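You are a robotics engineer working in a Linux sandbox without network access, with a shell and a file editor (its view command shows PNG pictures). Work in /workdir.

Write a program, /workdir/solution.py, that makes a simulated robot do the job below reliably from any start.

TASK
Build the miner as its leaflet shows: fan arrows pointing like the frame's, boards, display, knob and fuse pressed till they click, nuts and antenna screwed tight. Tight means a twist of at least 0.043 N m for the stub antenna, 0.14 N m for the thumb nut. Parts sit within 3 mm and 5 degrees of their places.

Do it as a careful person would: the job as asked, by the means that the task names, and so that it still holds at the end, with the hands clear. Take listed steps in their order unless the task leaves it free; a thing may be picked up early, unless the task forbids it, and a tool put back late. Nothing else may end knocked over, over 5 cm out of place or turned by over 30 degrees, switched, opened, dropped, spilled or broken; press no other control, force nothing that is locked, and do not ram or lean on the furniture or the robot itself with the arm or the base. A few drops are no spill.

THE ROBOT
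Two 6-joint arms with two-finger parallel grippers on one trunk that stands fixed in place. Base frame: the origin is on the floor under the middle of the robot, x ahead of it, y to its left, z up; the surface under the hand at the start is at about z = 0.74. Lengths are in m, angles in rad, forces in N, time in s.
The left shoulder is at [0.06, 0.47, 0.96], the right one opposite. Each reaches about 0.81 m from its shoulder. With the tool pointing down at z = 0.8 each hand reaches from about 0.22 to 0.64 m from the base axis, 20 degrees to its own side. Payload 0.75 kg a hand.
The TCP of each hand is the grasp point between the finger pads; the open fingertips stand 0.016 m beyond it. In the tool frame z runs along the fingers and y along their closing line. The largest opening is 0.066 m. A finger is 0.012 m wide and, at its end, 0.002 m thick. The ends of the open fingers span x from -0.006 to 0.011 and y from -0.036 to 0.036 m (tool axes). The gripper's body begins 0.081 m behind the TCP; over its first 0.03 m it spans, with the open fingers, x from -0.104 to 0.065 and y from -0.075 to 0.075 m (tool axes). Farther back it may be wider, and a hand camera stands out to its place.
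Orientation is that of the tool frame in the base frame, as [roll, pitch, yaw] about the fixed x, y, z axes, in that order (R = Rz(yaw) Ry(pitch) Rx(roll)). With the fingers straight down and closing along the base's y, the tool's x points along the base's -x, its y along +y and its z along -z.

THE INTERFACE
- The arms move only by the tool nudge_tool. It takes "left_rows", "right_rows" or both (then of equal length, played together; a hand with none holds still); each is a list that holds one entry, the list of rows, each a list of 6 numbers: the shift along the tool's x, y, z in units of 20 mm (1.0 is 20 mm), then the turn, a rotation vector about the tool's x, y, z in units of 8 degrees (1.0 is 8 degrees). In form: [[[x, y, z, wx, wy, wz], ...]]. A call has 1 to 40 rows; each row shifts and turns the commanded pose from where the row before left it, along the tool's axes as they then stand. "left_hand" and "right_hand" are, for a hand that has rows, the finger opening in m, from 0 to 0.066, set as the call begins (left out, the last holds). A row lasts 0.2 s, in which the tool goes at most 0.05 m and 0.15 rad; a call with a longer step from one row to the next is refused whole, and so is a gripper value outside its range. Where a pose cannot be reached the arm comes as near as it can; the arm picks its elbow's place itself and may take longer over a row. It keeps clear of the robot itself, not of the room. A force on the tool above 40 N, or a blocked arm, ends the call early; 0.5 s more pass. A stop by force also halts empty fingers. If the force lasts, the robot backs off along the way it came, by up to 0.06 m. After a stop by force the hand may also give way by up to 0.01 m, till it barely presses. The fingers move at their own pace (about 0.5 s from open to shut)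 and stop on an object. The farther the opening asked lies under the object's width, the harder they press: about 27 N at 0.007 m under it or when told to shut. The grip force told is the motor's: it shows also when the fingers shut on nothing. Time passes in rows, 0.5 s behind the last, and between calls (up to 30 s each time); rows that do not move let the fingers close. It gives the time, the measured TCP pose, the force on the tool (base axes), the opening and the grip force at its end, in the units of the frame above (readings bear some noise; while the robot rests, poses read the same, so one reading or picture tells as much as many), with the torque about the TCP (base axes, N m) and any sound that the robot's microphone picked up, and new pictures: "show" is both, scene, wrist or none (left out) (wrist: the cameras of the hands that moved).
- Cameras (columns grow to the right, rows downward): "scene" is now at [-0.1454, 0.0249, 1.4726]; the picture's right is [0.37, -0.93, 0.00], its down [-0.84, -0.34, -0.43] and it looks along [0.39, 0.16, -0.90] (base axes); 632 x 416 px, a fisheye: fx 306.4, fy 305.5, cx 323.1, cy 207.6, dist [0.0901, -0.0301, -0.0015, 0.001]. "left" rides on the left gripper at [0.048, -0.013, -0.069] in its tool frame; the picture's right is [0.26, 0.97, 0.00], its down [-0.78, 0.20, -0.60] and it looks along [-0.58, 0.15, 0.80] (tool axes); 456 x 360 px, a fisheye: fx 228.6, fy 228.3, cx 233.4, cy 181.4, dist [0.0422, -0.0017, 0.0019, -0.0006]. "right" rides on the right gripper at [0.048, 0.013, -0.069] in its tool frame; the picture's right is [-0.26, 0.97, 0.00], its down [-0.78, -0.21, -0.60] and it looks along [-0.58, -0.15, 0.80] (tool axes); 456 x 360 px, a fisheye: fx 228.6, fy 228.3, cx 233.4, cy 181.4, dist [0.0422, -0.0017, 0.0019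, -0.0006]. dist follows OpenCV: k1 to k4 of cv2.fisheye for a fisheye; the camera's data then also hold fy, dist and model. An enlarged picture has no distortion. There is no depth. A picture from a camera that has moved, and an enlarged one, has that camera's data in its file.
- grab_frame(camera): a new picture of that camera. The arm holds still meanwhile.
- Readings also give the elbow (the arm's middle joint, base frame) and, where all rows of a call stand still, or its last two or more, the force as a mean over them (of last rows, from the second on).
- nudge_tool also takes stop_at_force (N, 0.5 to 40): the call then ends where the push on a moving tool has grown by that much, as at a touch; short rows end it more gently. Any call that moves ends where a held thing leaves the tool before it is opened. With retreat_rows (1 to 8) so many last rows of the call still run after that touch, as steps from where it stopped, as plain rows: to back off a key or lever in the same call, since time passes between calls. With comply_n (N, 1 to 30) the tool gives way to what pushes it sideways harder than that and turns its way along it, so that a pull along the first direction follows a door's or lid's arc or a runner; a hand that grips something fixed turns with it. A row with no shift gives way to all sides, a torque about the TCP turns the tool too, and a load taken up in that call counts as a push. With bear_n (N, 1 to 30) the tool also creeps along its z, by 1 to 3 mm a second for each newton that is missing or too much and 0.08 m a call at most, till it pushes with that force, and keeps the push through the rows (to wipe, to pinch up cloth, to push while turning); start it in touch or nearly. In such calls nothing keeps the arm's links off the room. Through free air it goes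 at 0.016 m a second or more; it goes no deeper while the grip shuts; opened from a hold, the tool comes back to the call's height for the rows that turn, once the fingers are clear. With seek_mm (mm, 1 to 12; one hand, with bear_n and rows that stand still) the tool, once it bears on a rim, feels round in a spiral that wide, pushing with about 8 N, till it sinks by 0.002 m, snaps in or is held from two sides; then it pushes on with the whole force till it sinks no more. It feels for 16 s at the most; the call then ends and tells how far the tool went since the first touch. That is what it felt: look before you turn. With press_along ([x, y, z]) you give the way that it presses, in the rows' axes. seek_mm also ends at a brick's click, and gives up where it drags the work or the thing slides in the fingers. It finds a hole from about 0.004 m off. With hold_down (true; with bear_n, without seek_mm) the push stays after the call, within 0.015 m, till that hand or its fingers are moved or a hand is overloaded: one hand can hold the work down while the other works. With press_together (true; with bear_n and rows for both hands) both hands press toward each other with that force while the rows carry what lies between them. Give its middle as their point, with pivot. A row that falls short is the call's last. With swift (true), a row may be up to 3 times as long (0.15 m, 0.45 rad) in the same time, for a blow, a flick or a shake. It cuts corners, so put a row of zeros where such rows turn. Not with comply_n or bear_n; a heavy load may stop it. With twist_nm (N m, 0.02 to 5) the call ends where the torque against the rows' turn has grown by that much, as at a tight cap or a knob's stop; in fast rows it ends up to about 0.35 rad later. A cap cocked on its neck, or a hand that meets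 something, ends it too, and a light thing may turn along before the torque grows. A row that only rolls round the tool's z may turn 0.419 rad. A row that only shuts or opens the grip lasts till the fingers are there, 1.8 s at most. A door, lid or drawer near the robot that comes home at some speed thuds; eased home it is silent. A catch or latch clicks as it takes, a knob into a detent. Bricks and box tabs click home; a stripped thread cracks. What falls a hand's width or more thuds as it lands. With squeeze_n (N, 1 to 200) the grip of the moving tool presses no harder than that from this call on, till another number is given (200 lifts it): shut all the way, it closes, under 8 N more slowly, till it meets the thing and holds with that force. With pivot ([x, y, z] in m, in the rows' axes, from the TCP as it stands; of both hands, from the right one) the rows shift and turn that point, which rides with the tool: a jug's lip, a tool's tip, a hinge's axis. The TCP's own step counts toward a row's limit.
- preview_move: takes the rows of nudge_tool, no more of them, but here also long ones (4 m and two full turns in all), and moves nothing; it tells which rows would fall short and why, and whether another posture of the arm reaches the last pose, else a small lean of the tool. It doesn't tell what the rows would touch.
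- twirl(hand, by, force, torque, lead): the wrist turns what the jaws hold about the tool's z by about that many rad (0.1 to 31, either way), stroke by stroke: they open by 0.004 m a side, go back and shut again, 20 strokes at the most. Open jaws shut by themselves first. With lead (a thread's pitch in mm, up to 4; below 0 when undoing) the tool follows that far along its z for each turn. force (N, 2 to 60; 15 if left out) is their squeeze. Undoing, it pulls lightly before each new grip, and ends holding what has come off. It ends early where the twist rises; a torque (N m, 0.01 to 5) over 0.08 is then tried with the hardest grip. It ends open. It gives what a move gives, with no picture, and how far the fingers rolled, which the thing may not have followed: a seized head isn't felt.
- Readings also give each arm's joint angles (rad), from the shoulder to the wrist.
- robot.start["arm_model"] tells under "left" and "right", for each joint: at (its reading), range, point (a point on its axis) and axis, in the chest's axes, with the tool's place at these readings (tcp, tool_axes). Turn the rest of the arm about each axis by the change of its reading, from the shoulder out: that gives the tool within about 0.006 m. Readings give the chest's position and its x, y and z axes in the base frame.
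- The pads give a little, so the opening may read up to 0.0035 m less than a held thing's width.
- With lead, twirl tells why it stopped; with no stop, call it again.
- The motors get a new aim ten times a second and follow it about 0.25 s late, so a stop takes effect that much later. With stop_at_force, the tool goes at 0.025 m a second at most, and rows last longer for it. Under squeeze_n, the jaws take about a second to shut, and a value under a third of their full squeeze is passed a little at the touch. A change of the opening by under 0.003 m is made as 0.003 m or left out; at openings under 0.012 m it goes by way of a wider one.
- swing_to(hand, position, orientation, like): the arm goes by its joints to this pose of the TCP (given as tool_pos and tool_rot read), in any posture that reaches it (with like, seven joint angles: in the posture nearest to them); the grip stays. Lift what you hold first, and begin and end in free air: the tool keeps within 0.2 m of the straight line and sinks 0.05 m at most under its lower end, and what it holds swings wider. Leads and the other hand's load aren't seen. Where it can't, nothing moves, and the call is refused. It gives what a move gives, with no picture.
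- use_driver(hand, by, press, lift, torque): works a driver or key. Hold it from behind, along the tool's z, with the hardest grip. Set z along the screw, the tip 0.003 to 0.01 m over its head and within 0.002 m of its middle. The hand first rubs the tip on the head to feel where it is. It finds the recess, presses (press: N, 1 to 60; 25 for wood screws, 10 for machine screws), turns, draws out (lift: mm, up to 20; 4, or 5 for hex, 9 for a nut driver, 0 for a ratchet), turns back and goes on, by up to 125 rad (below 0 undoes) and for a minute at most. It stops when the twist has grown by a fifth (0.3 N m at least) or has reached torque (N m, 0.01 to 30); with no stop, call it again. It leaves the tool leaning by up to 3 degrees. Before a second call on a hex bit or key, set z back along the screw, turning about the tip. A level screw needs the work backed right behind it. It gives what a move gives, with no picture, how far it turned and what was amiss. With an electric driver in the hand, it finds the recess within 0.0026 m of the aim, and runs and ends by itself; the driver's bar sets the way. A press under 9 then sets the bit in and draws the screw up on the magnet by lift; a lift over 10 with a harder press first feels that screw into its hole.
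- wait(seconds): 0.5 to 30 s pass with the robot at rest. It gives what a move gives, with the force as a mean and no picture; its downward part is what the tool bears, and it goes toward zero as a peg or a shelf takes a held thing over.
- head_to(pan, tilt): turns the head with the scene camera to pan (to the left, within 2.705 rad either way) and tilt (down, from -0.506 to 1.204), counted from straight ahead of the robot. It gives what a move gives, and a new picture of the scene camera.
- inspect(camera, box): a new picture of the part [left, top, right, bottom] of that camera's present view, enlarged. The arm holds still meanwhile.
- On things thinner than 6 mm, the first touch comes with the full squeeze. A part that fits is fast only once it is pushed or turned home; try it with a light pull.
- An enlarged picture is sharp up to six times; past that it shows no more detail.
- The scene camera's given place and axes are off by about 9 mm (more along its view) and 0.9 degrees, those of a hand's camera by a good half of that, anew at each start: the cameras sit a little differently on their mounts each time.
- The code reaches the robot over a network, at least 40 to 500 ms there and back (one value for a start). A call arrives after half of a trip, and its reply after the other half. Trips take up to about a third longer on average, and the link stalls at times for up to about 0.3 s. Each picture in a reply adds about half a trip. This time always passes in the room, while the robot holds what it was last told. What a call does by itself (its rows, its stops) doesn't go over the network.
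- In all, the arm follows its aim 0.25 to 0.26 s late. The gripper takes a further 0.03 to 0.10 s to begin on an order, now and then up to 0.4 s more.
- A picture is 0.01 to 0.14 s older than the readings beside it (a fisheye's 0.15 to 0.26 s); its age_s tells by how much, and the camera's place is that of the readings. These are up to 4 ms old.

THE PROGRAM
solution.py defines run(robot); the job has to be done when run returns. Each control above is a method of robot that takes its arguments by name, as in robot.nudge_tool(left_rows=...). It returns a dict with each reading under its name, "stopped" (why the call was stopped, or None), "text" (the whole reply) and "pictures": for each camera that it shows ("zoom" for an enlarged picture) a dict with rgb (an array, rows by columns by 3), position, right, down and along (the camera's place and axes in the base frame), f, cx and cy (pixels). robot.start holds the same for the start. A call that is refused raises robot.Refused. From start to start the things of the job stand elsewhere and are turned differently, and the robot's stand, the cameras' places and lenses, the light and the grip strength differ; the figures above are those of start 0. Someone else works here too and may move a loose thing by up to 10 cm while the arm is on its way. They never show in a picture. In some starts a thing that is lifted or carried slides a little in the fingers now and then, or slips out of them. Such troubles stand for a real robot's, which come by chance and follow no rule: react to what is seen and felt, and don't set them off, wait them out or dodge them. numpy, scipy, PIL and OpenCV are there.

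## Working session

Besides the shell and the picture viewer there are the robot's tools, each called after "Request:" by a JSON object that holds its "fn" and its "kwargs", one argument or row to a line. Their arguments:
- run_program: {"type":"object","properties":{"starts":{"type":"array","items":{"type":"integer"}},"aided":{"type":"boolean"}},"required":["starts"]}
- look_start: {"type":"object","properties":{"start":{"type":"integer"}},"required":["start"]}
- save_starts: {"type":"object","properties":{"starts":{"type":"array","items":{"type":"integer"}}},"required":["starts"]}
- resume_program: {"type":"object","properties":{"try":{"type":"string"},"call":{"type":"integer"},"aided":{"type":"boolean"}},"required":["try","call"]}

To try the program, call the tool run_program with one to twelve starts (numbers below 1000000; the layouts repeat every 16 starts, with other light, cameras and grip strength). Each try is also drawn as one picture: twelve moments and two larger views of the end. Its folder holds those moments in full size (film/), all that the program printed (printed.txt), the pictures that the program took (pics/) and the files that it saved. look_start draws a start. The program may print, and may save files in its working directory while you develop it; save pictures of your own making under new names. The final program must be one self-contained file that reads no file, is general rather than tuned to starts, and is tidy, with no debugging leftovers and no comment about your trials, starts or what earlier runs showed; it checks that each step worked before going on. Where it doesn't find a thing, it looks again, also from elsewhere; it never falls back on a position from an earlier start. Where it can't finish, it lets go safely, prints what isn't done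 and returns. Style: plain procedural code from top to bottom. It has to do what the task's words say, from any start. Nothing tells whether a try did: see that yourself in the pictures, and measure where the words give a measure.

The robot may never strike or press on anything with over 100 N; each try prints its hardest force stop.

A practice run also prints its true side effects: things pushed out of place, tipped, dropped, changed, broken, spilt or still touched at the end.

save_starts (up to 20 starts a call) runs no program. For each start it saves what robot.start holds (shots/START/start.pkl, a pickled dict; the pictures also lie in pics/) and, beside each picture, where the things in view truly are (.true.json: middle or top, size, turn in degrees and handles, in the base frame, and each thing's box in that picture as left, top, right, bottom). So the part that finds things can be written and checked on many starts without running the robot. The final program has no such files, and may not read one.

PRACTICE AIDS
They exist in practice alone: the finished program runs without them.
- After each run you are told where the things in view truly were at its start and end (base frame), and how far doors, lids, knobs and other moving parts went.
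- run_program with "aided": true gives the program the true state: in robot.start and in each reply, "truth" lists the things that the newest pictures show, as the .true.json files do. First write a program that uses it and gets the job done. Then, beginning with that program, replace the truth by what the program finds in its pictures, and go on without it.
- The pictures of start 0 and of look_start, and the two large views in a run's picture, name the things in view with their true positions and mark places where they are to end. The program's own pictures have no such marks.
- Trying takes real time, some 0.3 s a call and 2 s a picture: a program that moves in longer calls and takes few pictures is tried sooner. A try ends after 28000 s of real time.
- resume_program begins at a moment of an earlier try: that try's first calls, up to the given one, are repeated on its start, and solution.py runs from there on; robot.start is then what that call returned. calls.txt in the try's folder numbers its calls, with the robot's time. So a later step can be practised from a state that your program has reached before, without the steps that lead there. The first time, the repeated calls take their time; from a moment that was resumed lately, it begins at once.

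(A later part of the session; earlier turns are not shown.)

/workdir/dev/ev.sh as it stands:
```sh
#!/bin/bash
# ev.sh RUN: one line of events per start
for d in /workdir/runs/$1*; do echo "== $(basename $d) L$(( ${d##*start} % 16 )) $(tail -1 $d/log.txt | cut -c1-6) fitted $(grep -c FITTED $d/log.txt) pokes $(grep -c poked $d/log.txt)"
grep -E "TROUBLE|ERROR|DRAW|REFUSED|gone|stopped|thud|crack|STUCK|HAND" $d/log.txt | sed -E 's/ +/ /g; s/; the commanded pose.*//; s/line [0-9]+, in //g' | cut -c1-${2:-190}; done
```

Request:
{"fn": "run_program", "kwargs": {
  "starts": [80,81,82,83,85,87]
}}

```text
start 80: the program ran to its end; ended at 1982 s after 905 calls; force stops 0; side effects: mn frame on the floor; mn hash0 on the floor; mn hash1 on the floor; mn hash2 on the floor; mn fan0 on the floor; mn guard0 on the floor; picture: runs/069_start80/film.png
truly, at the start (base frame, m): miner frame middle [0.415, 0.1, 0.786], turned -90.0 degrees; case fan middle [0.554, 0.406, 0.77], turned -65.0 degrees; case fan middle [0.279, 0.442, 0.77], turned -6.0 degrees; fan guard middle [0.402, 0.287, 0.78], turned -96.0 degrees; fan guard middle [0.43, 0.285, 0.78], turned -96.0 degrees; copper bus bar middle [0.508, -0.003, 0.744], turned 111.0 degrees; copper bus bar middle [0.516, 0.052, 0.744], turned -116.0 degrees; side panel middle [0.457, 0.282, 0.784], turned -96.0 degrees; side panel middle [0.485, 0.279, 0.784], turned -96.0 degrees; top deck middle [0.47, -0.131, 0.766], turned -95.0 degrees; hash board middle [0.213, 0.251, 0.78], turned -103.0 degrees; hash board middle [0.248, 0.243, 0.78], turned -103.0 degrees; hash board middle [0.283, 0.235, 0.78], turned -103.0 degrees; thumb nut middle [0.458, -0.375, 0.746], turned -81.0 degrees; thumb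 nut middle [0.565, -0.134, 0.746], turned 134.0 degrees; control board middle [0.36, -0.132, 0.748], turned 22.0 degrees
truly, at the end (base frame, m): miner frame middle [0.335, -0.949, 0.061], turned 101.0 degrees; case fan middle [0.323, -0.884, 0.053], turned 100.0 degrees; case fan middle [0.349, -1.013, 0.057], turned 101.0 degrees; fan guard middle [0.319, -0.873, 0.051], turned -170.0 degrees; fan guard middle [0.351, -1.027, 0.063], turned 12.0 degrees; copper bus bar middle [0.348, -0.979, 0.029], turned 101.0 degrees; copper bus bar middle [0.337, -0.92, 0.025], turned 101.0 degrees; side panel middle [0.158, -0.971, 0.001], turned -14.0 degrees; side panel middle [0.372, -0.945, 0.071], turned -77.0 degrees; top deck middle [0.348, -0.95, 0.01], turned 101.0 degrees; hash board middle [0.311, -0.954, 0.055], turned 101.0 degrees; hash board middle [0.353, -0.945, 0.065], turned 100.0 degrees; hash board middle [0.332, -0.949, 0.06], turned 101.0 degrees; thumb nut middle [0.323, -1.026, 0.008], turned -94.0 degrees; control board middle [0.512, -0.211, 0.748], turned 107.0 degrees; display module middle [0.61, -0.321, 0.744], turned 60.0 degrees
Stopped: a thumb nut is not to be found
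AttributeError: 'types.SimpleNamespace' object has no attribute 'place'

start 81: the program ran to its end; ended at 1979 s after 1042 calls; force stops 0; side effects: none; picture: runs/069_start81/film.png
truly, at the start (base frame, m): miner frame middle [0.464, -0.045, 0.786], turned -47.0 degrees; case fan middle [0.278, 0.193, 0.77], turned 158.0 degrees; case fan middle [0.326, 0.386, 0.77], turned 111.0 degrees; fan guard middle [0.443, 0.18, 0.78], turned -101.0 degrees; fan guard middle [0.471, 0.175, 0.78], turned -101.0 degrees; copper bus bar middle [0.456, -0.37, 0.744], turned 20.0 degrees; copper bus bar middle [0.29, -0.539, 0.744], turned 178.0 degrees; side panel middle [0.498, 0.17, 0.784], turned -101.0 degrees; side panel middle [0.526, 0.165, 0.784], turned -101.0 degrees; top deck middle [0.274, -0.244, 0.76], turned -59.0 degrees; hash board middle [0.239, 0.076, 0.78], turned -117.0 degrees; hash board middle [0.271, 0.06, 0.78], turned -117.0 degrees; hash board middle [0.303, 0.044, 0.78], turned -117.0 degrees; thumb nut middle [0.527, -0.167, 0.746], turned 77.0 degrees; thumb nut middle [0.462, -0.469, 0.746], turned -149.0 degrees; control board middle [0.601, -0.346, 0.748], turned -150.0 degrees
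truly, at the end (base frame, m): miner frame middle [0.338, -0.061, 0.786], turned -121.0 degrees; case fan middle [0.372, -0.004, 0.784], turned -121.0 degrees; case fan middle [0.304, -0.118, 0.784], turned -121.0 degrees; fan guard middle [0.379, 0.008, 0.789], turned 149.0 degrees; fan guard middle [0.296, -0.13, 0.789], turned -31.0 degrees; copper bus bar middle [0.322, -0.086, 0.819], turned -121.0 degrees; side panel middle [0.304, -0.041, 0.785], turned -121.0 degrees; side panel middle [0.371, -0.082, 0.785], turned -121.0 degrees; top deck middle [0.338, -0.061, 0.838], turned -121.0 degrees; hash board middle [0.316, -0.048, 0.786], turned -121.0 degrees; hash board middle [0.354, -0.07, 0.786], turned -121.0 degrees; hash board middle [0.335, -0.059, 0.786], turned -121.0 degrees; thumb nut middle [0.334, -0.141, 0.833], turned 34.0 degrees; thumb nut middle [0.341, 0.019, 0.833], turned 179.0 degrees; control board middle [0.327, -0.047, 0.842], turned -121.0 degrees; display module middle [0.332, -0.039, 0.842], turned -121.0 degrees
AttributeError: 'types.SimpleNamespace' object has no attribute 'place'

start 82: the program ran to its end; ended at 819 s after 482 calls; force stops 0; side effects: none; picture: runs/069_start82/film.png
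truly, at the start (base frame, m): miner frame middle [0.406, -0.043, 0.786], turned -93.0 degrees; case fan middle [0.476, 0.355, 0.77], turned -148.0 degrees; case fan middle [0.592, 0.243, 0.77], turned 85.0 degrees; fan guard middle [0.377, 0.181, 0.78], turned -77.0 degrees; fan guard middle [0.404, 0.187, 0.78], turned -77.0 degrees; copper bus bar middle [0.293, -0.101, 0.744], turned 2.0 degrees; copper bus bar middle [0.305, -0.517, 0.744], turned -58.0 degrees; side panel middle [0.432, 0.193, 0.784], turned -77.0 degrees; side panel middle [0.459, 0.199, 0.784], turned -77.0 degrees; top deck middle [0.536, -0.345, 0.761], turned 19.0 degrees; hash board middle [0.223, 0.143, 0.78], turned -77.0 degrees; hash board middle [0.258, 0.151, 0.78], turned -77.0 degrees; hash board middle [0.293, 0.159, 0.78], turned -77.0 degrees; thumb nut middle [0.387, -0.235, 0.746], turned 87.0 degrees; thumb nut middle [0.494, 0.003, 0.746], turned -164.0 degrees; control board middle [0.362, -0.253, 0.757], turned -178.0 degrees
truly, at the end (base frame, m): miner frame middle [0.291, 0.027, 0.786], turned 16.0 degrees; case fan middle [0.355, 0.046, 0.784], turned 16.0 degrees; case fan middle [0.227, 0.008, 0.784], turned 16.0 degrees; fan guard middle [0.369, 0.049, 0.789], turned 106.0 degrees; fan guard middle [0.326, 0.322, 0.741], turned -17.0 degrees; copper bus bar middle [0.293, -0.101, 0.744], turned 2.0 degrees; copper bus bar middle [0.305, -0.517, 0.744], turned -58.0 degrees; side panel middle [0.428, 0.195, 0.784], turned -77.0 degrees; side panel middle [0.454, 0.201, 0.784], turned -77.0 degrees; top deck middle [0.536, -0.345, 0.761], turned 19.0 degrees; hash board middle [0.223, 0.143, 0.78], turned -77.0 degrees; hash board middle [0.258, 0.151,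 0.78], turned -77.0 degrees; hash board middle [0.293, 0.159, 0.78], turned -77.0 degrees; thumb nut middle [0.387, -0.235, 0.746], turned 87.0 degrees; thumb nut middle [0.494, 0.003, 0.746], turned -164.0 degrees; control board middle [0.362, -0.253, 0.757], turned -178.0 degrees
Stopped: no hand can take the fan guard to its place
AttributeError: 'types.SimpleNamespace' object has no attribute 'place'

start 83: the program ran to its end; ended at 2446 s after 1393 calls; force stops 0; side effects: none; picture: runs/069_start83/film.png
truly, at the start (base frame, m): miner frame middle [0.426, 0.095, 0.786], turned 28.0 degrees; case fan middle [0.433, 0.546, 0.77], turned -71.0 degrees; case fan middle [0.563, 0.434, 0.77], turned -16.0 degrees; fan guard middle [0.434, 0.285, 0.78], turned -79.0 degrees; fan guard middle [0.462, 0.29, 0.78], turned -79.0 degrees; copper bus bar middle [0.422, -0.416, 0.744], turned 43.0 degrees; copper bus bar middle [0.567, -0.178, 0.744], turned -53.0 degrees; side panel middle [0.489, 0.295, 0.784], turned -79.0 degrees; side panel middle [0.517, 0.301, 0.784], turned -79.0 degrees; top deck middle [0.372, -0.371, 0.763], turned -168.0 degrees; hash board middle [0.202, 0.307, 0.78], turned -96.0 degrees; hash board middle [0.238, 0.303, 0.78], turned -96.0 degrees; hash board middle [0.274, 0.3, 0.78], turned -96.0 degrees; thumb nut middle [0.492, -0.023, 0.746], turned -169.0 degrees; control board middle [0.437, -0.131, 0.75], turned -67.0 degrees; display module middle [0.63, -0.198, 0.744], turned 19.0 degrees
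truly, at the end (base frame, m): miner frame middle [0.32, 0.05, 0.786], turned 26.0 degrees; case fan middle [0.38, 0.079, 0.784], turned 26.0 degrees; case fan middle [0.26, 0.021, 0.784], turned 26.0 degrees; fan guard middle [0.392, 0.086, 0.789], turned 116.0 degrees; fan guard middle [0.247, 0.014, 0.789], turned 116.0 degrees; copper bus bar middle [0.293, 0.036, 0.819], turned 26.0 degrees; side panel middle [0.302, 0.086, 0.785], turned 26.0 degrees; side panel middle [0.337, 0.015, 0.785], turned 26.0 degrees; top deck middle [0.32, 0.051, 0.838], turned 26.0 degrees; hash board middle [0.331, 0.027, 0.786], turned 26.0 degrees; hash board middle [0.312, 0.067, 0.786], turned 26.0 degrees; hash board middle [0.322, 0.047, 0.786], turned 26.0 degrees; thumb nut middle [0.366, 0.115, 0.833], turned 132.0 degrees; thumb nut middle [0.274, -0.015, 0.833], turned -3.0 degrees; control board middle [0.322, 0.034, 0.842], turned 26.0 degrees; display module middle [0.312, 0.029, 0.842], turned 26.0 degrees
AttributeError: 'types.SimpleNamespace' object has no attribute 'place'

start 85: the program ran to its end; ended at 2345 s after 1269 calls; force stops 0; side effects: none; picture: runs/069_start85/film.png
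truly, at the start (base frame, m): miner frame middle [0.491, -0.066, 0.786], turned -83.0 degrees; case fan middle [0.326, 0.345, 0.77], turned 48.0 degrees; case fan middle [0.672, 0.205, 0.77], turned 98.0 degrees; fan guard middle [0.486, 0.195, 0.78], turned -92.0 degrees; fan guard middle [0.514, 0.194, 0.78], turned -92.0 degrees; copper bus bar middle [0.727, -0.369, 0.744], turned -134.0 degrees; copper bus bar middle [0.612, -0.078, 0.744], turned 17.0 degrees; side panel middle [0.542, 0.193, 0.784], turned -92.0 degrees; side panel middle [0.57, 0.192, 0.784], turned -92.0 degrees; top deck middle [0.486, -0.228, 0.763], turned 7.0 degrees; hash board middle [0.312, 0.201, 0.78], turned -120.0 degrees; hash board middle [0.343, 0.183, 0.78], turned -120.0 degrees; hash board middle [0.374, 0.165, 0.78], turned -120.0 degrees; thumb nut middle [0.601, 0.014, 0.746], turned -155.0 degrees; thumb nut middle [0.649, -0.38, 0.746], turned 143.0 degrees; control board middle [0.255, -0.426, 0.758], turned 151.0 degrees
truly, at the end (base frame, m): miner frame middle [0.274, -0.001, 0.786], turned 72.0 degrees; case fan middle [0.294, 0.063, 0.784], turned 72.0 degrees; case fan middle [0.254, -0.064, 0.784], turned 72.0 degrees; fan guard middle [0.298, 0.076, 0.789], turned 163.0 degrees; fan guard middle [0.25, -0.078, 0.789], turned -18.0 degrees; side panel middle [0.236, 0.011, 0.785], turned 72.0 degrees; side panel middle [0.312, -0.013, 0.785], turned -108.0 degrees; top deck middle [0.274, 0.0, 0.838], turned 72.0 degrees; hash board middle [0.278, -0.002, 0.786], turned 72.0 degrees; hash board middle [0.257, 0.005, 0.786], turned 72.0 degrees; hash board middle [0.299, -0.009, 0.786], turned 72.0 degrees; thumb nut middle [0.259, 0.077, 0.833], turned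 -58.0 degrees; thumb nut middle [0.289, -0.079, 0.833], turned -91.0 degrees; control board middle [0.287, -0.011, 0.842], turned 73.0 degrees; display module middle [0.284, -0.021, 0.842], turned 73.0 degrees; speed knob middle [0.292, 0.009, 0.847], turned 24.0 degrees
AttributeError: 'types.SimpleNamespace' object has no attribute 'place'

start 87: the program ran to its end; ended at 1101 s after 445 calls; force stops 0; side effects: none; picture: runs/069_start87/film.png
truly, at the start (base frame, m): miner frame middle [0.509, 0.061, 0.786], turned -78.0 degrees; case fan middle [0.316, 0.42, 0.77], turned -42.0 degrees; case fan middle [0.406, 0.507, 0.77], turned 30.0 degrees; fan guard middle [0.446, 0.312, 0.78], turned -104.0 degrees; fan guard middle [0.473, 0.305, 0.78], turned -104.0 degrees; copper bus bar middle [0.414, 0.018, 0.744], turned 1.0 degrees; copper bus bar middle [0.403, -0.427, 0.744], turned -75.0 degrees; side panel middle [0.5, 0.298, 0.784], turned -104.0 degrees; side panel middle [0.527, 0.291, 0.784], turned -104.0 degrees; top deck middle [0.483, -0.195, 0.766], turned -98.0 degrees; hash board middle [0.253, 0.207, 0.78], turned -87.0 degrees; hash board middle [0.289, 0.209, 0.78], turned -87.0 degrees; hash board middle [0.325, 0.211, 0.78], turned -87.0 degrees; thumb nut middle [0.353, 0.115, 0.746], turned 177.0 degrees; control board middle [0.368, 0.043, 0.748], turned 101.0 degrees; display module middle [0.562, -0.336, 0.744], turned 92.0 degrees
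truly, at the end (base frame, m): miner frame middle [0.276, -0.001, 0.786], turned 74.0 degrees; case fan middle [0.294, 0.063, 0.784], turned 74.0 degrees; case fan middle [0.258, -0.066, 0.784], turned 74.0 degrees; fan guard middle [0.299, 0.076, 0.789], turned 164.0 degrees; fan guard middle [0.255, -0.079, 0.789], turned -16.0 degrees; copper bus bar middle [0.414, 0.018, 0.744], turned 1.0 degrees; copper bus bar middle [0.403, -0.427, 0.744], turned -75.0 degrees; side panel middle [0.495, 0.299, 0.784], turned -103.0 degrees; side panel middle [0.522, 0.293, 0.784], turned -103.0 degrees; top deck middle [0.483, -0.195, 0.766], turned -98.0 degrees; hash board middle [0.33, -0.016, 0.76], turned 62.0 degrees; hash board middle [0.289, 0.209, 0.78], turned -87.0 degrees; hash board middle [0.325, 0.211, 0.78], turned -87.0 degrees; thumb nut middle [0.353, 0.115, 0.746], turned 177.0 degrees; control board middle [0.272, -0.182, 0.748], turned 179.0 degrees; display module middle [0.562, -0.336, 0.744], turned 92.0 degrees
Stopped: the hash board is not seen in the hand
AttributeError: 'types.SimpleNamespace' object has no attribute 'place'
```

```bash
cd /workdir && dev/ev.sh 069 230
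```

```text
== 069_start80 L0 [1344] fitted 13 pokes 16
[ 235] DRAW board rack [11.56 0. 0. ] [58. 59.18 58. 59.97 57.97]
[1177] call 751 nudge_tool None heard: thud
[1185] call 753 nudge_tool None heard: thud
[1188] TROUBLE the thumb nut is not on its thread
[1199] gone control board 0.0
[1199] gone control cradle 0.19932474023690847
[1199] gone deck cradle 0.2921874906673495
[1215] TROUBLE a thumb nut is not to be found
[1241] TROUBLE a thumb nut is not to be found
[1265] TROUBLE a thumb nut is not to be found
[1291] TROUBLE a thumb nut is not to be found
[1317] TROUBLE a thumb nut is not to be found
[1342] TROUBLE a thumb nut is not to be found
[1342] STUCK a thumb nut is not to be found
[1344] ERROR free_seats < run < run :: AttributeError: 'types.SimpleNamespace' object has no attribute 'place'
== 069_start81 L1 [1378] fitted 19 pokes 19
[1378] ERROR free_seats < run < run :: AttributeError: 'types.SimpleNamespace' object has no attribute 'place'
== 069_start82 L2 [ 711] fitted 4 pokes 15
[ 467] TROUBLE the fan guard does not sit right
[ 595] TROUBLE the fan guard does not go in
[ 615] HAND at [('left', array([0.28, 0.56, 1.1 ]), 1.3, 'fan guard', array([0.41, 0.18, 0.75]))]
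[ 615] call 394 nudge_tool stopped in row 15 (left hand): the held thing left the tool
[ 615] TROUBLE the fan guard has slipped from the left hand
[ 673] TROUBLE no hand can take the fan guard to its place
[ 685] TROUBLE no hand can take the fan guard to its place
[ 696] TROUBLE no hand can take the fan guard to its place
[ 709] TROUBLE no hand can take the fan guard to its place
[ 709] STUCK no hand can take the fan guard to its place
[ 711] ERROR free_seats < run < run :: AttributeError: 'types.SimpleNamespace' object has no attribute 'place'
== 069_start83 L3 [1844] fitted 19 pokes 31
[ 227] DRAW board rack [20.51 0. 0. ] [85.58 87.54 84. 88.79 85.18]
[ 266] HAND at [('left', array([0.42, 0.1 , 0.79]), 7.0, 'frame', array([0.42, 0.09, 0.74]))]
[ 266] call 101 nudge_tool stopped in row 5 (left hand): the held thing left the tool
[ 266] TROUBLE the frame has slipped from the left hand
[1844] ERROR free_seats < run < run :: AttributeError: 'types.SimpleNamespace' object has no attribute 'place'
== 069_start85 L5 [1773] fitted 19 pokes 26
[1310] REFUSED it found no way there; nothing moved
[1311] REFUSED it found no way there; nothing moved
[1313] TROUBLE the fingers missed the control board
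[1773] ERROR free_seats < run < run :: AttributeError: 'types.SimpleNamespace' object has no attribute 'place'
== 069_start87 L7 [ 868] fitted 4 pokes 4
[ 604] TROUBLE the hash board is not seen in the hand
[ 646] TROUBLE the hash board is not seen in the hand
[ 689] TROUBLE the hash board is not seen in the hand
[ 733] TROUBLE the hash board is not seen in the hand
[ 775] TROUBLE the hash board is not seen in the hand
[ 820] TROUBLE the hash board is not seen in the hand
[ 865] TROUBLE the hash board is not seen in the hand
[ 865] STUCK the hash board is not seen in the hand
[ 868] ERROR free_seats < run < run :: AttributeError: 'types.SimpleNamespace' object has no attribute 'place'
```

View /workdir/runs/069_start80/film.png

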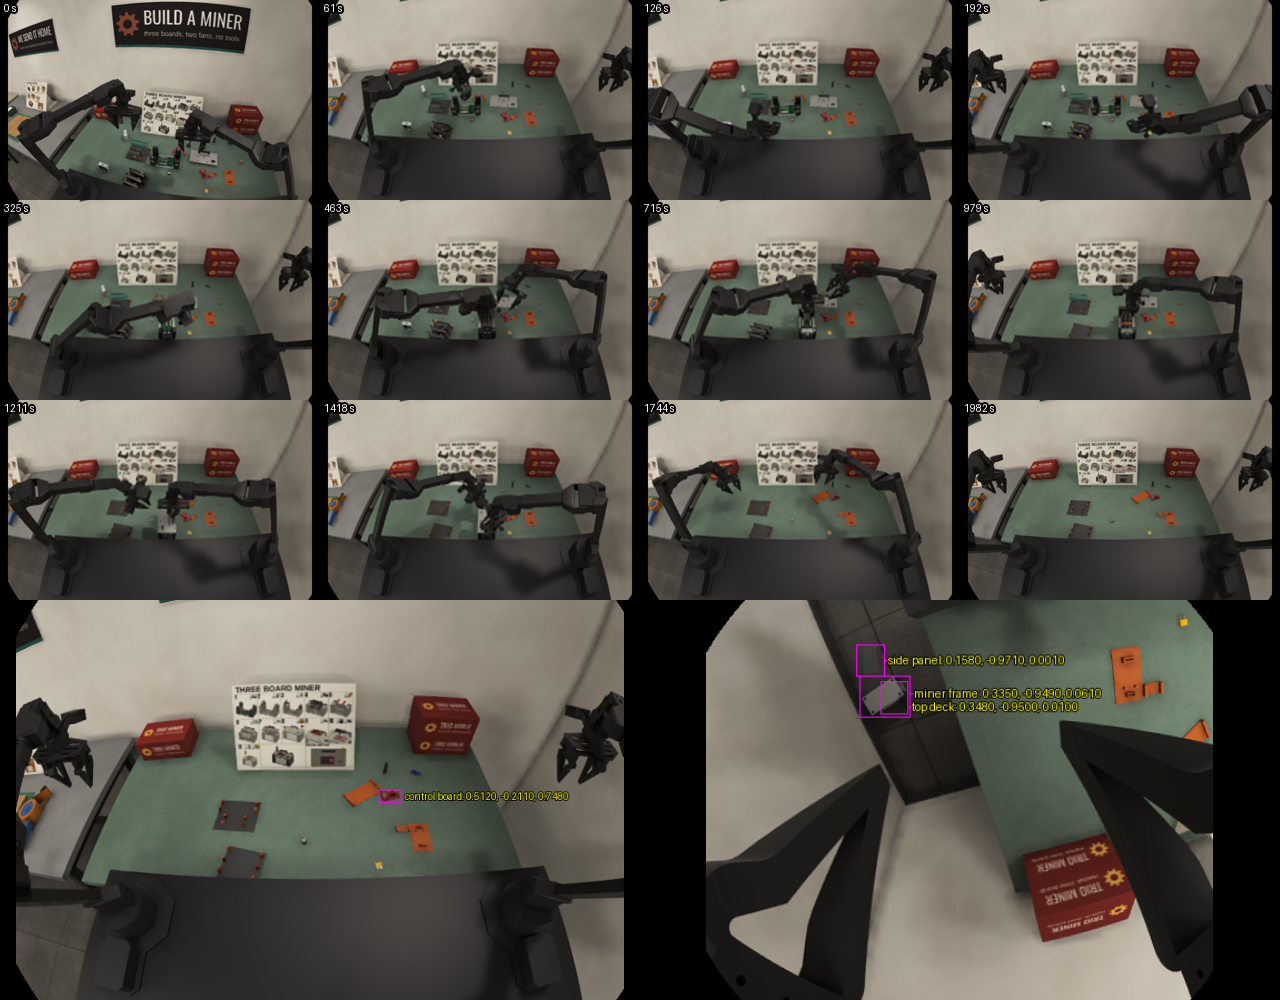

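```bash
cd /workdir && grep -n "" runs/069_start80/log.txt | awk -F: '$1>0' | sed -n '/PLAN thumb nut/,$p' | grep -v "seen\|niche" | tail -n +1 | awk 'NR>0' | cut -c1-200 | grep -B22 -A14 "call 751" ; sed -n 744,756p runs/069_start80/calls.txt | cut -c1-200
```

```text
573:[1111]     locate 1 [ 0.63 -0.24  1.8  -0.    0.06 -0.4 ] l:0.51/552/w0.9 s:0.69/600/w1.0 r:0.73/336/w0.9
574:[1111]   grip change [ 0.93  0.3  -0.47  0.17 -0.    0.  ] on seat [-1.81  1.01  2.93 -0.16  0.67 -0.17]
575:[1111]   poked 2.0718608758911228 -3.474569885441742
576:[1114]     arrive 0 -0.2 1.0
577:[1115]     arrive 1 0.4 0.6
578:[1116]     arrive 2 -0.1 0.5
579:[1117]   poke [-0. -0.  0.] (np.float64(0.3042245346638799), np.float64(3.994724253006586)) [0.9 0.  2.9]
580:[1120]     locate 0 [ 0.1   0.37 -0.11  0.49 -1.2   0.1 ] l:0.38/126/w0.4 s:0.00/11/w1.0 r:0.69/228/w0.9
581:[1120]     locate 1 [-1.18 -0.89  1.33 -0.15 -0.01 -0.29] l:0.52/505/w0.9 s:0.71/600/w1.0 r:0.75/295/w0.9
582:[1120]   grip change [ 0.21  0.32 -0.11  0.1  -1.29  0.1 ] on seat [ 1.4   1.37  4.36  0.53 -1.09  0.23]
583:[1120]   poked 1.9645274234855337 -2.0391835064802857
584:[1123]     arrive 0 -0.7 0.4
585:[1124]   poke [0. 0. 0.] (np.float64(0.2234742856224497), np.float64(3.1681251719929726)) [0.5 0.3 3.1]
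586:[1127]     locate 0 [-1.14 -0.51  0.1   0.03 -0.02  0.18] l:0.36/123/w0.8 s:0.00/10/w1.0 r:0.72/231/w1.0
587:[1127]     locate 1 [ 0.11 -0.28  1.27 -0.15 -0.02 -0.3 ] l:0.52/507/w0.9 s:0.69/600/w1.0 r:0.74/303/w0.9
588:[1127]   grip change [-1.24 -0.13  0.09  0.03 -0.02  0.18] on seat [-1.07  0.89  3.31  0.23  0.12  0.61]
589:[1127]   poked 1.391488032265085 -3.0865236271363896
590:[1134]     turned 1.7 0.06 18.4 [-2.2 -2.   3.2]
591:[1136]     turned 3.5 0.1 18.4 [-0.8 -0.7  4.8]
592:[1139]     turned 5.2 0.07 18.4 [2.9 4.4 0.8]
593:[1140]   hold down [76.   12.01  4.5 ] [ 0.38  0.32 -0.87] 9.192630821643103 120
594:[1173] checkpoint 0750_held call 750
595:[1177]   call 751 nudge_tool None heard: thud
596:[1182]     locate 0 [-0. -0. -0. -0. -0.  0.] r:0.00/234/w1.0
597:[1185]   call 753 nudge_tool None heard: thud
598:[1186]     locate 0 [ 0. -0. -0.  0.  0.  0.] r:0.00/233/w1.0 s:0.00/103/w1.0
599:[1188]     locate 0 [ 0. -0.  0.  0.  0. -0.] r:0.00/234/w1.0 s:0.00/103/w1.0
600:[1188] TROUBLE the thumb nut is not on its thread
601:[1188] checkpoint 0758_trouble call 758
602:[1198]   group board rack [-0.94  0.04  0.04 -0.02 -0.04  1.1 ] 0.6709368841342135
603:[1198]   group panel rack [-3.27  0.37  0.25 -0.14  0.09  1.25] 0.7000555054934178
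604:[1199]   group frame [-77.01 122.9    0.04  -0.05   0.05  97.27] 0.04040527877218903
605:[1199]   gone control board 0.0
606:[1199]   gone control cradle 0.19932474023690847
607:[1199]   gone deck cradle 0.2921874906673495
611:[1201]   survey lacking ['thumb nut'] scenery 3 strange 0 blind 24
612:[1202]   watch [-0.07 -0.38  0.92] 0.2199999999997799 2.805752689040591
744 1609.9 s swing_to
745 1612.7 s nudge_tool
746 1620.6 s nudge_tool
747 1628.3 s nudge_tool
748 1629.5 s swing_to
749 1630.7 s swing_to
750 1632.4 s nudge_tool
751 1634.0 s nudge_tool
752 1634.5 s inspect
753 1636.0 s nudge_tool
754 1636.5 s inspect
755 1637.1 s inspect
756 1638.8 s nudge_tool
```

```bash
cd /workdir && grep -v "seen\|niche\|arrive\|checkpoint" runs/069_start82/log.txt | sed -n '/PLAN fan guard/,$p' | sed -E 's/ +/ /g; s/np.float64//g' | cut -c1-170 | grep -v "locate" | head -90
```

```text
[ 424] PLAN fan guard left grasp 0 cost 0.0 [0.38 0.18] None
[ 431] descend 0 0.6 1.7
[ 432] descend 1 0.5 0.5
[ 433] gripped fan guard 1.3 of 2.5 26.6 [ 0.11 -0.38 -0.47 0.19 0.01 0.16]
[ 446] watch [ 0.1 -0.89 0.44] 0.27999999999971986 3.4828143449114215
[ 453] grip change [ 3.01 0.2 1.57 0.8 -0.78 0.44] on seat [ 4.21 -1.09 84.67 0.83 -0.66 0.29]
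[ 456] poke [ 0. -0. 0.] ((0.7491197131507112), (64.99021534301893)) [ 0.6 -0.4 1.3]
[ 459] grip change [ 0.24 0.12 0.27 0.18 0.06 -0.08] on seat [-0.54 -0.23 64.96 0.06 0.19 -0.15]
[ 459] poked 0.6243548082651226 -4.931326124613008
[ 460] lower 61.0 -> 38.3 [ 0.21 -0.27 38.26 -0.1 0.05 0.1 ] [ 1. -0.7 0.1]
[ 461] lower 38.3 -> 16.0 [ 0.38 -0.34 16.01 0.4 -0.04 -0.04] [ 1.1 -0.6 1.9]
[ 461] lower 16.0 -> -0.6 [ 0.66 -0.69 -0.6 0.41 -0.08 0. ] [ 1.6 -1.2 2.1]
[ 467] FITTED fan guard [-5.14 -1.45 2.68 -2.12 0.19 -0.08] 0.88
[ 467] TROUBLE the fan guard does not sit right
[ 480] group board rack [ 0.85 0.07 0.27 -0.11 0.13 -0.08] 0.6579546925123225
[ 480] group panel rack [-1.91 0.59 0.92 -0.03 0.45 -0.42] 0.727603995557868
[ 480] group frame [-0.49 -0.01 0.28 -0.02 -0.16 0.1 ] 0.7452834754643859
[ 481] survey lacking [] scenery 3 strange 0 blind 51
[ 483] PLAN fan guard left grasp 0 cost 0.0 [0.41 0.18] None
[ 489] descend 0 0.5 0.8
[ 490] gripped fan guard 1.3 of 2.5 27.3 [-0.25 0.74 -0.51 0.09 -0.06 0.02]
[ 497] watch [ 0.1 -0.89 0.44] 0.27999999999971986 3.483192313032655
[ 503] grip change [ 0.87 0.04 0.65 0.4 -0.24 0.2 ] on seat [-0.51 -0.68 85.16 0.58 -0.17 0.12]
[ 509] poke [ 0. -0. 0.] ((1.21417910329617), (70.26435826960513)) [ 0.5 -0.4 9.7]
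[ 512] grip change [ 0.33 0.45 -0.7 0.65 0.03 -0.11] on seat [-0.73 0. 69.3 0.59 0.29 -0.14]
[ 512] poked 0.7323460159984131 -0.5349547482046688
[ 515] poke [-0. -0. 0.] ((1.2464421027683992), (69.26314072233937)) [ 0.6 -0.1 6.6]
[ 517] grip change [ 0.5 -0.42 0.55 0.08 -0.16 0.18] on seat [-0.67 -0.35 69.86 0.25 0.09 0.14]
[ 517] poked 0.7965294704588566 -0.08969103584621507
[ 520] poke [0. 0. 0.] ((1.2692828878096083), (70.18155982037487)) [-0.3 0.6 10.5]
[ 523] grip change [ 0.28 0.58 -0.09 -0.2 -0.64 0. ] on seat [-1.09 0.36 70. -0.49 -0.33 0.15]
[ 523] poked 1.1792933031192425 0.1829664164876874
[ 526] poke [ 0. -0. 0.] ((0.9792438607764115), (69.97467261333497)) [ 1.3 0.3 11.1]
[ 530] grip change [ 0.23 0.06 0.14 -0.27 -0.57 -0.07] on seat [-0.48 -0.29 69.96 -0.02 -0.29 -0.22]
[ 530] poked 0.6320252742150614 0.11996398670709141
[ 533] poke [-0.79 0.14 0. ] ((1.5975734767106304), (70.18190263497412)) [ 0.9 -0.8 11.4]
[ 536] grip change [ 1.05 -0.41 -0.24 0.78 -0.92 0.04] on seat [-0.58 -0.04 69.33 0.76 -0.36 0.23]
[ 536] poked 0.5984472236699144 -0.4672411072887286
[ 549] poke [0.68 0.43 0. ] ((5.019398897618761), (75.65929819945914)) [-1.3 2.7 20. ]
[ 553] grip change [ 2.54 0.61 -3.13 0.22 -1.98 0.05] on seat [ 0.26 -2.54 71.33 -0.45 -0.56 0.44]
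[ 553] poked 2.798163788366635 1.6423251949999695
[ 563] poke [-0.21 -0.77 0. ] ((1.489335234597647), (70.13684134871752)) [0.9 1.9 9.2]
[ 567] grip change [ 0.46 -0.2 -0.88 0.02 0.06 0.26] on seat [-1.56 -0.43 69.93 -0.07 -0.07 0.21]
[ 567] poked 1.6583552810142623 -0.02832812523024586
[ 570] poke [-0.55 1.07 0. ] ((0.691818585360811), (69.79854442079424)) [0.4 0.1 8.9]
[ 573] grip change [ 0.41 -0.42 -0.29 0.18 -0.49 -0.17] on seat [-0.27 -0.45 69.3 0.35 -0.36 0.02]
[ 573] poked 0.5415863121365184 -0.49869573114163757
[ 578] poke [ 1.13 -0.41 0. ] ((2.2246006707454797), (69.48009100735192)) [1.6 0.6 7.2]
[ 581] grip change [ 0.96 -0.47 0.15 -0.27 -0.11 0.37] on seat [-1.12 -1.36 69.57 -0.61 0.07 0.13]
[ 581] poked 1.8217436277536594 -0.38382770044992753
[ 585] poke [-1.39 -0.57 0. ] ((1.9369162395099373), (69.6425736032576)) [1.3 0.5 8.2]
[ 588] grip change [-0.23 -0.06 0.67 -0.55 -0.39 -0.21] on seat [-1.94 0.92 70.16 -0.61 0.12 -0.29]
[ 588] poked 2.218438441215598 0.22459468052083764
[ 591] poke [0.64 1.36 0. ] ((0.914026039255433), (70.20865723380602)) [ 1.5 0.6 10.9]
[ 594] grip change [ 0.37 0.29 -0.18 0.29 0.11 -0.26] on seat [ 0.05 -0.38 69.91 0.16 0.17 -0.36]
[ 594] poked 0.5833016812367416 0.0028559156005769637
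[ 595] TROUBLE the fan guard does not go in
[ 609] group board rack [ 0.83 0.05 0.25 -0.14 0.12 -0.13] 0.6568798761659782
[ 610] group panel rack [-3.35 0.68 0.37 0.18 -0.16 0.16] 0.6967350338568826
[ 610] group frame [-0.06 0.17 0.31 0.02 -0.14 0.09] 0.7359150099279577
[ 611] survey lacking [] scenery 3 strange 0 blind 52
[ 612] PLAN fan guard left grasp 0 cost 4.5 [0.41 0.19] None
[ 615] HAND at [('left', array([0.28, 0.56, 1.1 ]), 1.3, 'fan guard', array([0.41, 0.18, 0.75]))]
[ 615] call 394 nudge_tool stopped in row 15 (left hand): the held thing left the tool; the commanded pose is now the measured one heard: thud
[ 615] TROUBLE the fan guard has slipped from the left hand
[ 626] group board rack [ 0.82 0.05 0.27 -0.15 0.13 -0.08] 0.6564114290148976
[ 626] group panel rack [-3.25 0.63 0.25 0.16 -0.04 0.11] 0.6333659320140977
[ 626] group frame [-0.05 0.16 0.38 -0. -0.15 0.17] 0.7374990410853188
[ 627] survey lacking [] scenery 7 strange 4 blind 52
[ 628] PLAN fan guard left grasp 1 cost 0.8 [0.38 0.04] None
[ 634] descend 0 1.2 2.1
[ 635] descend 1 0.9 1.4
[ 636] gripped fan guard 1.3 of 2.5 27.3 [-1.04 -1.07 -0.7 -0.32 -0.43 0.28]
[ 640] watch [ 0.07 -0.88 0.46] 0.27999999999971986 3.4784469415748163
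[ 646] grip change [-1.01 0.33 -0.28 0.2 0.33 0.22] on seat [-0.43 -0.16 84.08 0.35 0.36 -0.62]
[ 649] poke [ 0. -0. 0.] ((0.6920868288501428), (65.44869292908487)) [ 0.9 -0.4 0.9]
[ 651] grip change [-0.57 -0.01 -0.07 -0.03 -0.18 0.1 ] on seat [-0.06 0.47 65.67 -0.06 -0.3 -0.28]
[ 651] poked 0.6304358944570461 -4.159009546160021
[ 652] lower 61.7 -> 39.3 [-0.43 -1.12 39.34 0.19 0.04 -0.72] [ 1.5 -1.5 0.8]
[ 653] lower 39.3 -> 16.5 [-0.35 -0.87 16.51 0.25 0.01 -0.62] [ 0.1 -0.8 1.3]
[ 653] lower 16.5 -> -0.5 [-0.27 -0.81 -0.51 0.25 0.01 -0.64] [ 0.3 -1.6 0.9]
[ 658] FITTED fan guard [-0.6 -1.25 0.72 -0.87 0.12 -0.02] 0.94
[ 671] group board rack [ 0.88 0.1 0.18 -0.07 0.13 -0.1 ] 0.6530273121551559
[ 671] group panel rack [-3.24 0.63 0.23 0.15 -0.03 0.09] 0.633521043351085
[ 671] group frame [ 0.4 0.19 0.27 0.01 -0.07 0.04] 0.7188530323296758
[ 672] survey lacking [] scenery 7 strange 4 blind 54
[ 673] TROUBLE no hand can take the fan guard to its place
[ 683] group board rack [ 0.84 0.05 0.27 -0.16 0.13 -0.12] 0.6550631859384367
[ 683] group panel rack [-3.26 0.63 0.24 0.16 -0.03 0.1 ] 0.6303928624145029
[ 683] group frame [ 0.43 0.22 0.27 0.04 -0.06 0.05] 0.7201230181029015
```

```bash
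cd /workdir && grep -v "seen\|niche\|arrive\|checkpoint" runs/069_start87/log.txt | sed -n '/PLAN hash/,$p' | sed -E 's/ +/ /g; s/np.float64//g' | cut -c1-170 | head -32; ls runs/069_start87/o*.jpg | sed -n '50,75p' | xargs -n1 basename | tr '\n' ' '
```

```text
[ 561] PLAN hash board left grasp 0 cost 0.0 [0.26 0.21] None
[ 566] locate 0 [ 0.15 -0.3 -0.24 0.15 -0.05 0.21] l:0.75/600/w1.0
[ 567] locate 0 [ 0.01 0.07 -0.03 0.09 -0.01 0.01] l:0.74/600/w1.0
[ 569] descend 0 -0.2 0.7
[ 570] gripped hash board 0.8 of 1.7 24.8 [ 0.3 -0.56 0.18 -0.06 -0.13 -0.27]
[ 578] watch [ 0.82 -0.4 0.4 ] 0.2199999999997799 4.009527465950238
[ 587] locate 0 [ 2.12 -0.1 -4.9 0.29 -2.7 0.06] r:0.00/0/w1.0 s:0.77/347/w1.0 l:0.71/421/w1.0
[ 587] locate 1 [ 0.47 -0.31 0.11 -0.07 -0.05 0.1 ] r:0.56/548/w1.0 s:0.63/600/w1.0 l:0.68/222/w1.0
[ 587] locate 0 [ 0.04 0.04 -0.03 0.05 -0.08 -0. ] r:0.00/0/w1.0 s:0.78/345/w1.0 l:0.71/420/w0.9
[ 587] locate 1 [-0.04 0.05 0.06 0.01 0.01 -0.07] r:0.57/552/w1.0 s:0.64/600/w1.0 l:0.69/217/w1.0
[ 587] grip change [-2.28 0.34 -4.87 -0.19 2.79 0.15] on seat [539.9 168.98 276.8 -2.58 -1.17 108.62]
[ 592] poke [ 0. -0. 0.] ((2.814582003799003), (33.10800674483544)) [ 1.8 -2.7 4.3]
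[ 597] locate 0 [-1.38 -0.7 -0.5 2.39 -1.5 0.27] r:0.18/600/w1.0 s:0.19/600/w1.0 l:0.28/504/w0.9
[ 597] locate 1 [-0.38 0.53 -0.01 0.02 -0.07 0. ] r:0.68/398/w1.0 s:0.60/600/w1.0 l:0.58/398/w1.0
[ 598] locate 0 [ 0.07 -0.39 0.15 -0.99 0.84 -0.15] r:0.16/600/w1.0 s:0.22/600/w1.0 l:0.27/579/w0.9
[ 598] locate 1 [-0.01 0.03 -0.01 -0.01 -0.02 -0.01] r:0.66/400/w1.0 s:0.59/600/w1.0 l:0.58/393/w1.0
[ 602] locate 0 [-0.65 -3.18 2.65 3.7 -0.72 -0.19] r:0.18/600/w1.0 s:0.21/591/w1.0 l:0.25/506/w0.9
[ 602] locate 1 [-0.2 0.19 -0.09 0.01 -0.05 0.02] r:0.65/418/w1.0 s:0.59/600/w1.0 l:0.60/400/w1.0
[ 604] locate 0 [-0.38 -1.11 -1.46 -0.86 0.04 0.09] r:0.20/600/w1.0 s:0.13/565/w1.0 l:0.25/487/w1.0
[ 604] locate 1 [-0.04 0.02 0.07 -0. 0. 0.01] r:0.63/412/w1.0 s:0.58/600/w1.0 l:0.58/415/w1.0
[ 623] group board rack [-0.21 0.31 0.2 -0.12 0.09 0.03] 0.6136734814859818
[ 623] group panel rack [-0.49 0.78 1.02 -0.45 -0.57 0.77] 0.6640326489354389
[ 624] group frame [ 0.48 0.01 0.28 0.09 -0.06 0.04] 0.7059161740028282
[ 625] survey lacking ['deck cradle'] scenery 3 strange 0 blind 60
[ 627] PLAN hash board left grasp 0 cost 0.0 [0.26 0.21] None
[ 633] watch [ 0.82 -0.4 0.4 ] 0.2199999999997799 4.256269159990162
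[ 641] locate 0 [-1.34 -0.33 -0.84 2.18 -1.24 0.21] r:0.17/600/w1.0 s:0.23/600/w0.9 l:0.26/494/w0.8
[ 641] locate 1 [ 0.24 -0.11 0.02 0.03 -0.02 0. ] r:0.62/417/w1.0 s:0.60/600/w1.0 l:0.60/489/w1.0
[ 641] locate 0 [ 0.91 -0.09 0.16 -0.54 0.42 -0.16] r:0.14/600/w1.0 s:0.23/600/w0.9 l:0.25/507/w0.9
[ 641] locate 1 [-0.14 0.04 -0.02 0. 0.02 -0.01] r:0.62/412/w1.0 s:0.62/600/w1.0 l:0.59/484/w1.0
[ 645] locate 0 [ 0.2 1.14 -0.57 -4.24 0.89 0.21] r:0.19/600/w1.0 s:0.16/600/w1.0 l:0.24/600/w0.9
[ 645] locate 1 [ 0.05 -0.01 -0.05 0.03 -0.01 0.01] r:0.61/420/w1.0 s:0.61/600/w1.0 l:0.62/476/w1.0
o050_c186.jpg o051_c186.jpg o052_c189.jpg o053_c189.jpg o054_c207.jpg o055_c215.jpg o056_c218.jpg o057_c218.jpg o058_c232.jpg o059_c242.jpg o060_c250.jpg o061_c250.jpg o062_c252.jpg o063_c252.jpg o064_c266.jpg o065_c266.jpg o066_c278.jpg o067_c286.jpg o068_c289.jpg o069_c289.jpg o070_c303.jpg o071_c303.jpg o072_c311.jpg o073_c311.jpg o074_c314.jpg o075_c314.jpg 
```

```bash
cd /workdir && grep -n "locate" runs/069_start82/log.txt | awk -F'[][]' '$2>=459 && $2<=467' | cut -c1-170; grep -n checkpoint runs/069_start82/log.txt | tail -12 | head -6; ls runs/069_start82/ | grep "^o" | tr '\n' ' ' | cut -c600-1400; cat dev/sh.py
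```

```text
198:[ 459]     locate 0 [-0.18  0.2   0.27 -0.11  0.16 -0.08] r:0.59/264/w0.7 s:0.57/255/w0.9 l:0.42/193/w0.7
199:[ 459]     locate 1 [-0.14 -0.05  0.05  0.09 -0.12  0.03] r:0.70/321/w1.0 s:0.64/600/w1.0 l:0.63/600/w1.0
205:[ 466]     locate 0 [-1.46 -4.69  2.16  0.22 -1.7   0.25] r:0.95/111/w0.9 s:0.65/128/w0.9 l:0.51/140/w1.0
206:[ 466]     locate 1 [-3.61 -0.31 -0.56 -0.03 -0.19  0.28] r:0.74/485/w1.0 s:0.65/600/w1.0 l:0.60/531/w0.9
207:[ 466]     locate 0 [ 0.42  0.17 -0.04  0.04 -0.46 -0.07] r:0.88/145/w1.0 s:0.54/154/w0.9 l:0.40/138/w1.0
208:[ 466]     locate 1 [-0.05 -0.   -0.02  0.01 -0.01 -0.02] r:0.75/481/w1.0 s:0.66/600/w1.0 l:0.59/543/w0.9
180:[ 423] checkpoint 0191_fan call 191
189:[ 449] checkpoint 0207_hover call 207
211:[ 467] checkpoint 0226_trouble call 226
224:[ 500] checkpoint 0250_hover call 250
323:[ 595] checkpoint 0382_trouble call 382
332:[ 615] checkpoint 0394_trouble call 394
2.jpg o042_c139.jpg o043_c139.jpg o044_c147.jpg o045_c155.jpg o046_c157.jpg o047_c157.jpg o048_c175.jpg o049_c175.jpg o050_c183.jpg o051_c191.jpg o052_c194.jpg o053_c194.jpg o054_c210.jpg o055_c210.jpg o056_c218.jpg o057_c226.jpg o058_c226.jpg o059_survey.jpg o060_c238.jpg o061_c238.jpg o062_c253.jpg o063_c267.jpg o064_c274.jpg o065_c281.jpg o066_c288.jpg o067_c295.jpg o068_c320.jpg o069_c320.jpg o070_c341.jpg o071_c350.jpg o072_c361.jpg o073_c374.jpg o074_c381.jpg o075_survey.jpg o076_survey.jpg o077_c408.jpg o078_c408.jpg o079_c424.jpg o080_c432.jpg o081_c440.jpg o082_survey.jpg o083_survey.jpg o084_survey.jpg o085_survey.jpg 
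"""sh.py RUN patterns cols height: montage of a run's overlays (kept under 1600 px wide)"""
import sys,glob,cv2,numpy as np
run=sorted(glob.glob(f'/workdir/runs/{sys.argv[1]}*'))[-1] if not sys.argv[1].startswith('/') else sys.argv[1]
fs=[f for p in sys.argv[2].split(',') for f in sorted(glob.glob(f'{run}/{p}*.jpg')+glob.glob(f'{run}/{p}*.png'))]
h=int(sys.argv[3]); rows=[[]]
for f in fs:
    im=cv2.imread(f); im=cv2.resize(im,(int(im.shape[1]*h/im.shape[0]),h),interpolation=cv2.INTER_AREA); cv2.putText(im,f.split('/')[-1][:-4],(3,14),0,0.45,(0,255,255),1)
    if sum(i.shape[1] for i in rows[-1])+im.shape[1]>1600 and rows[-1]: rows.append([])
    rows[-1].append(im)
rows=[np.hstack(r) for r in rows]; w=max(r.shape[1] for r in rows)
cv2.imwrite('/workdir/dev/m.jpg',np.vstack([np.pad(r,((0,0),(0,w-r.shape[1]),(0,0))) for r in rows]))
```

```bash
cd /workdir && python3 dev/sh.py 069_start82 'o056,o058' 400
```

```text
(no output)
```

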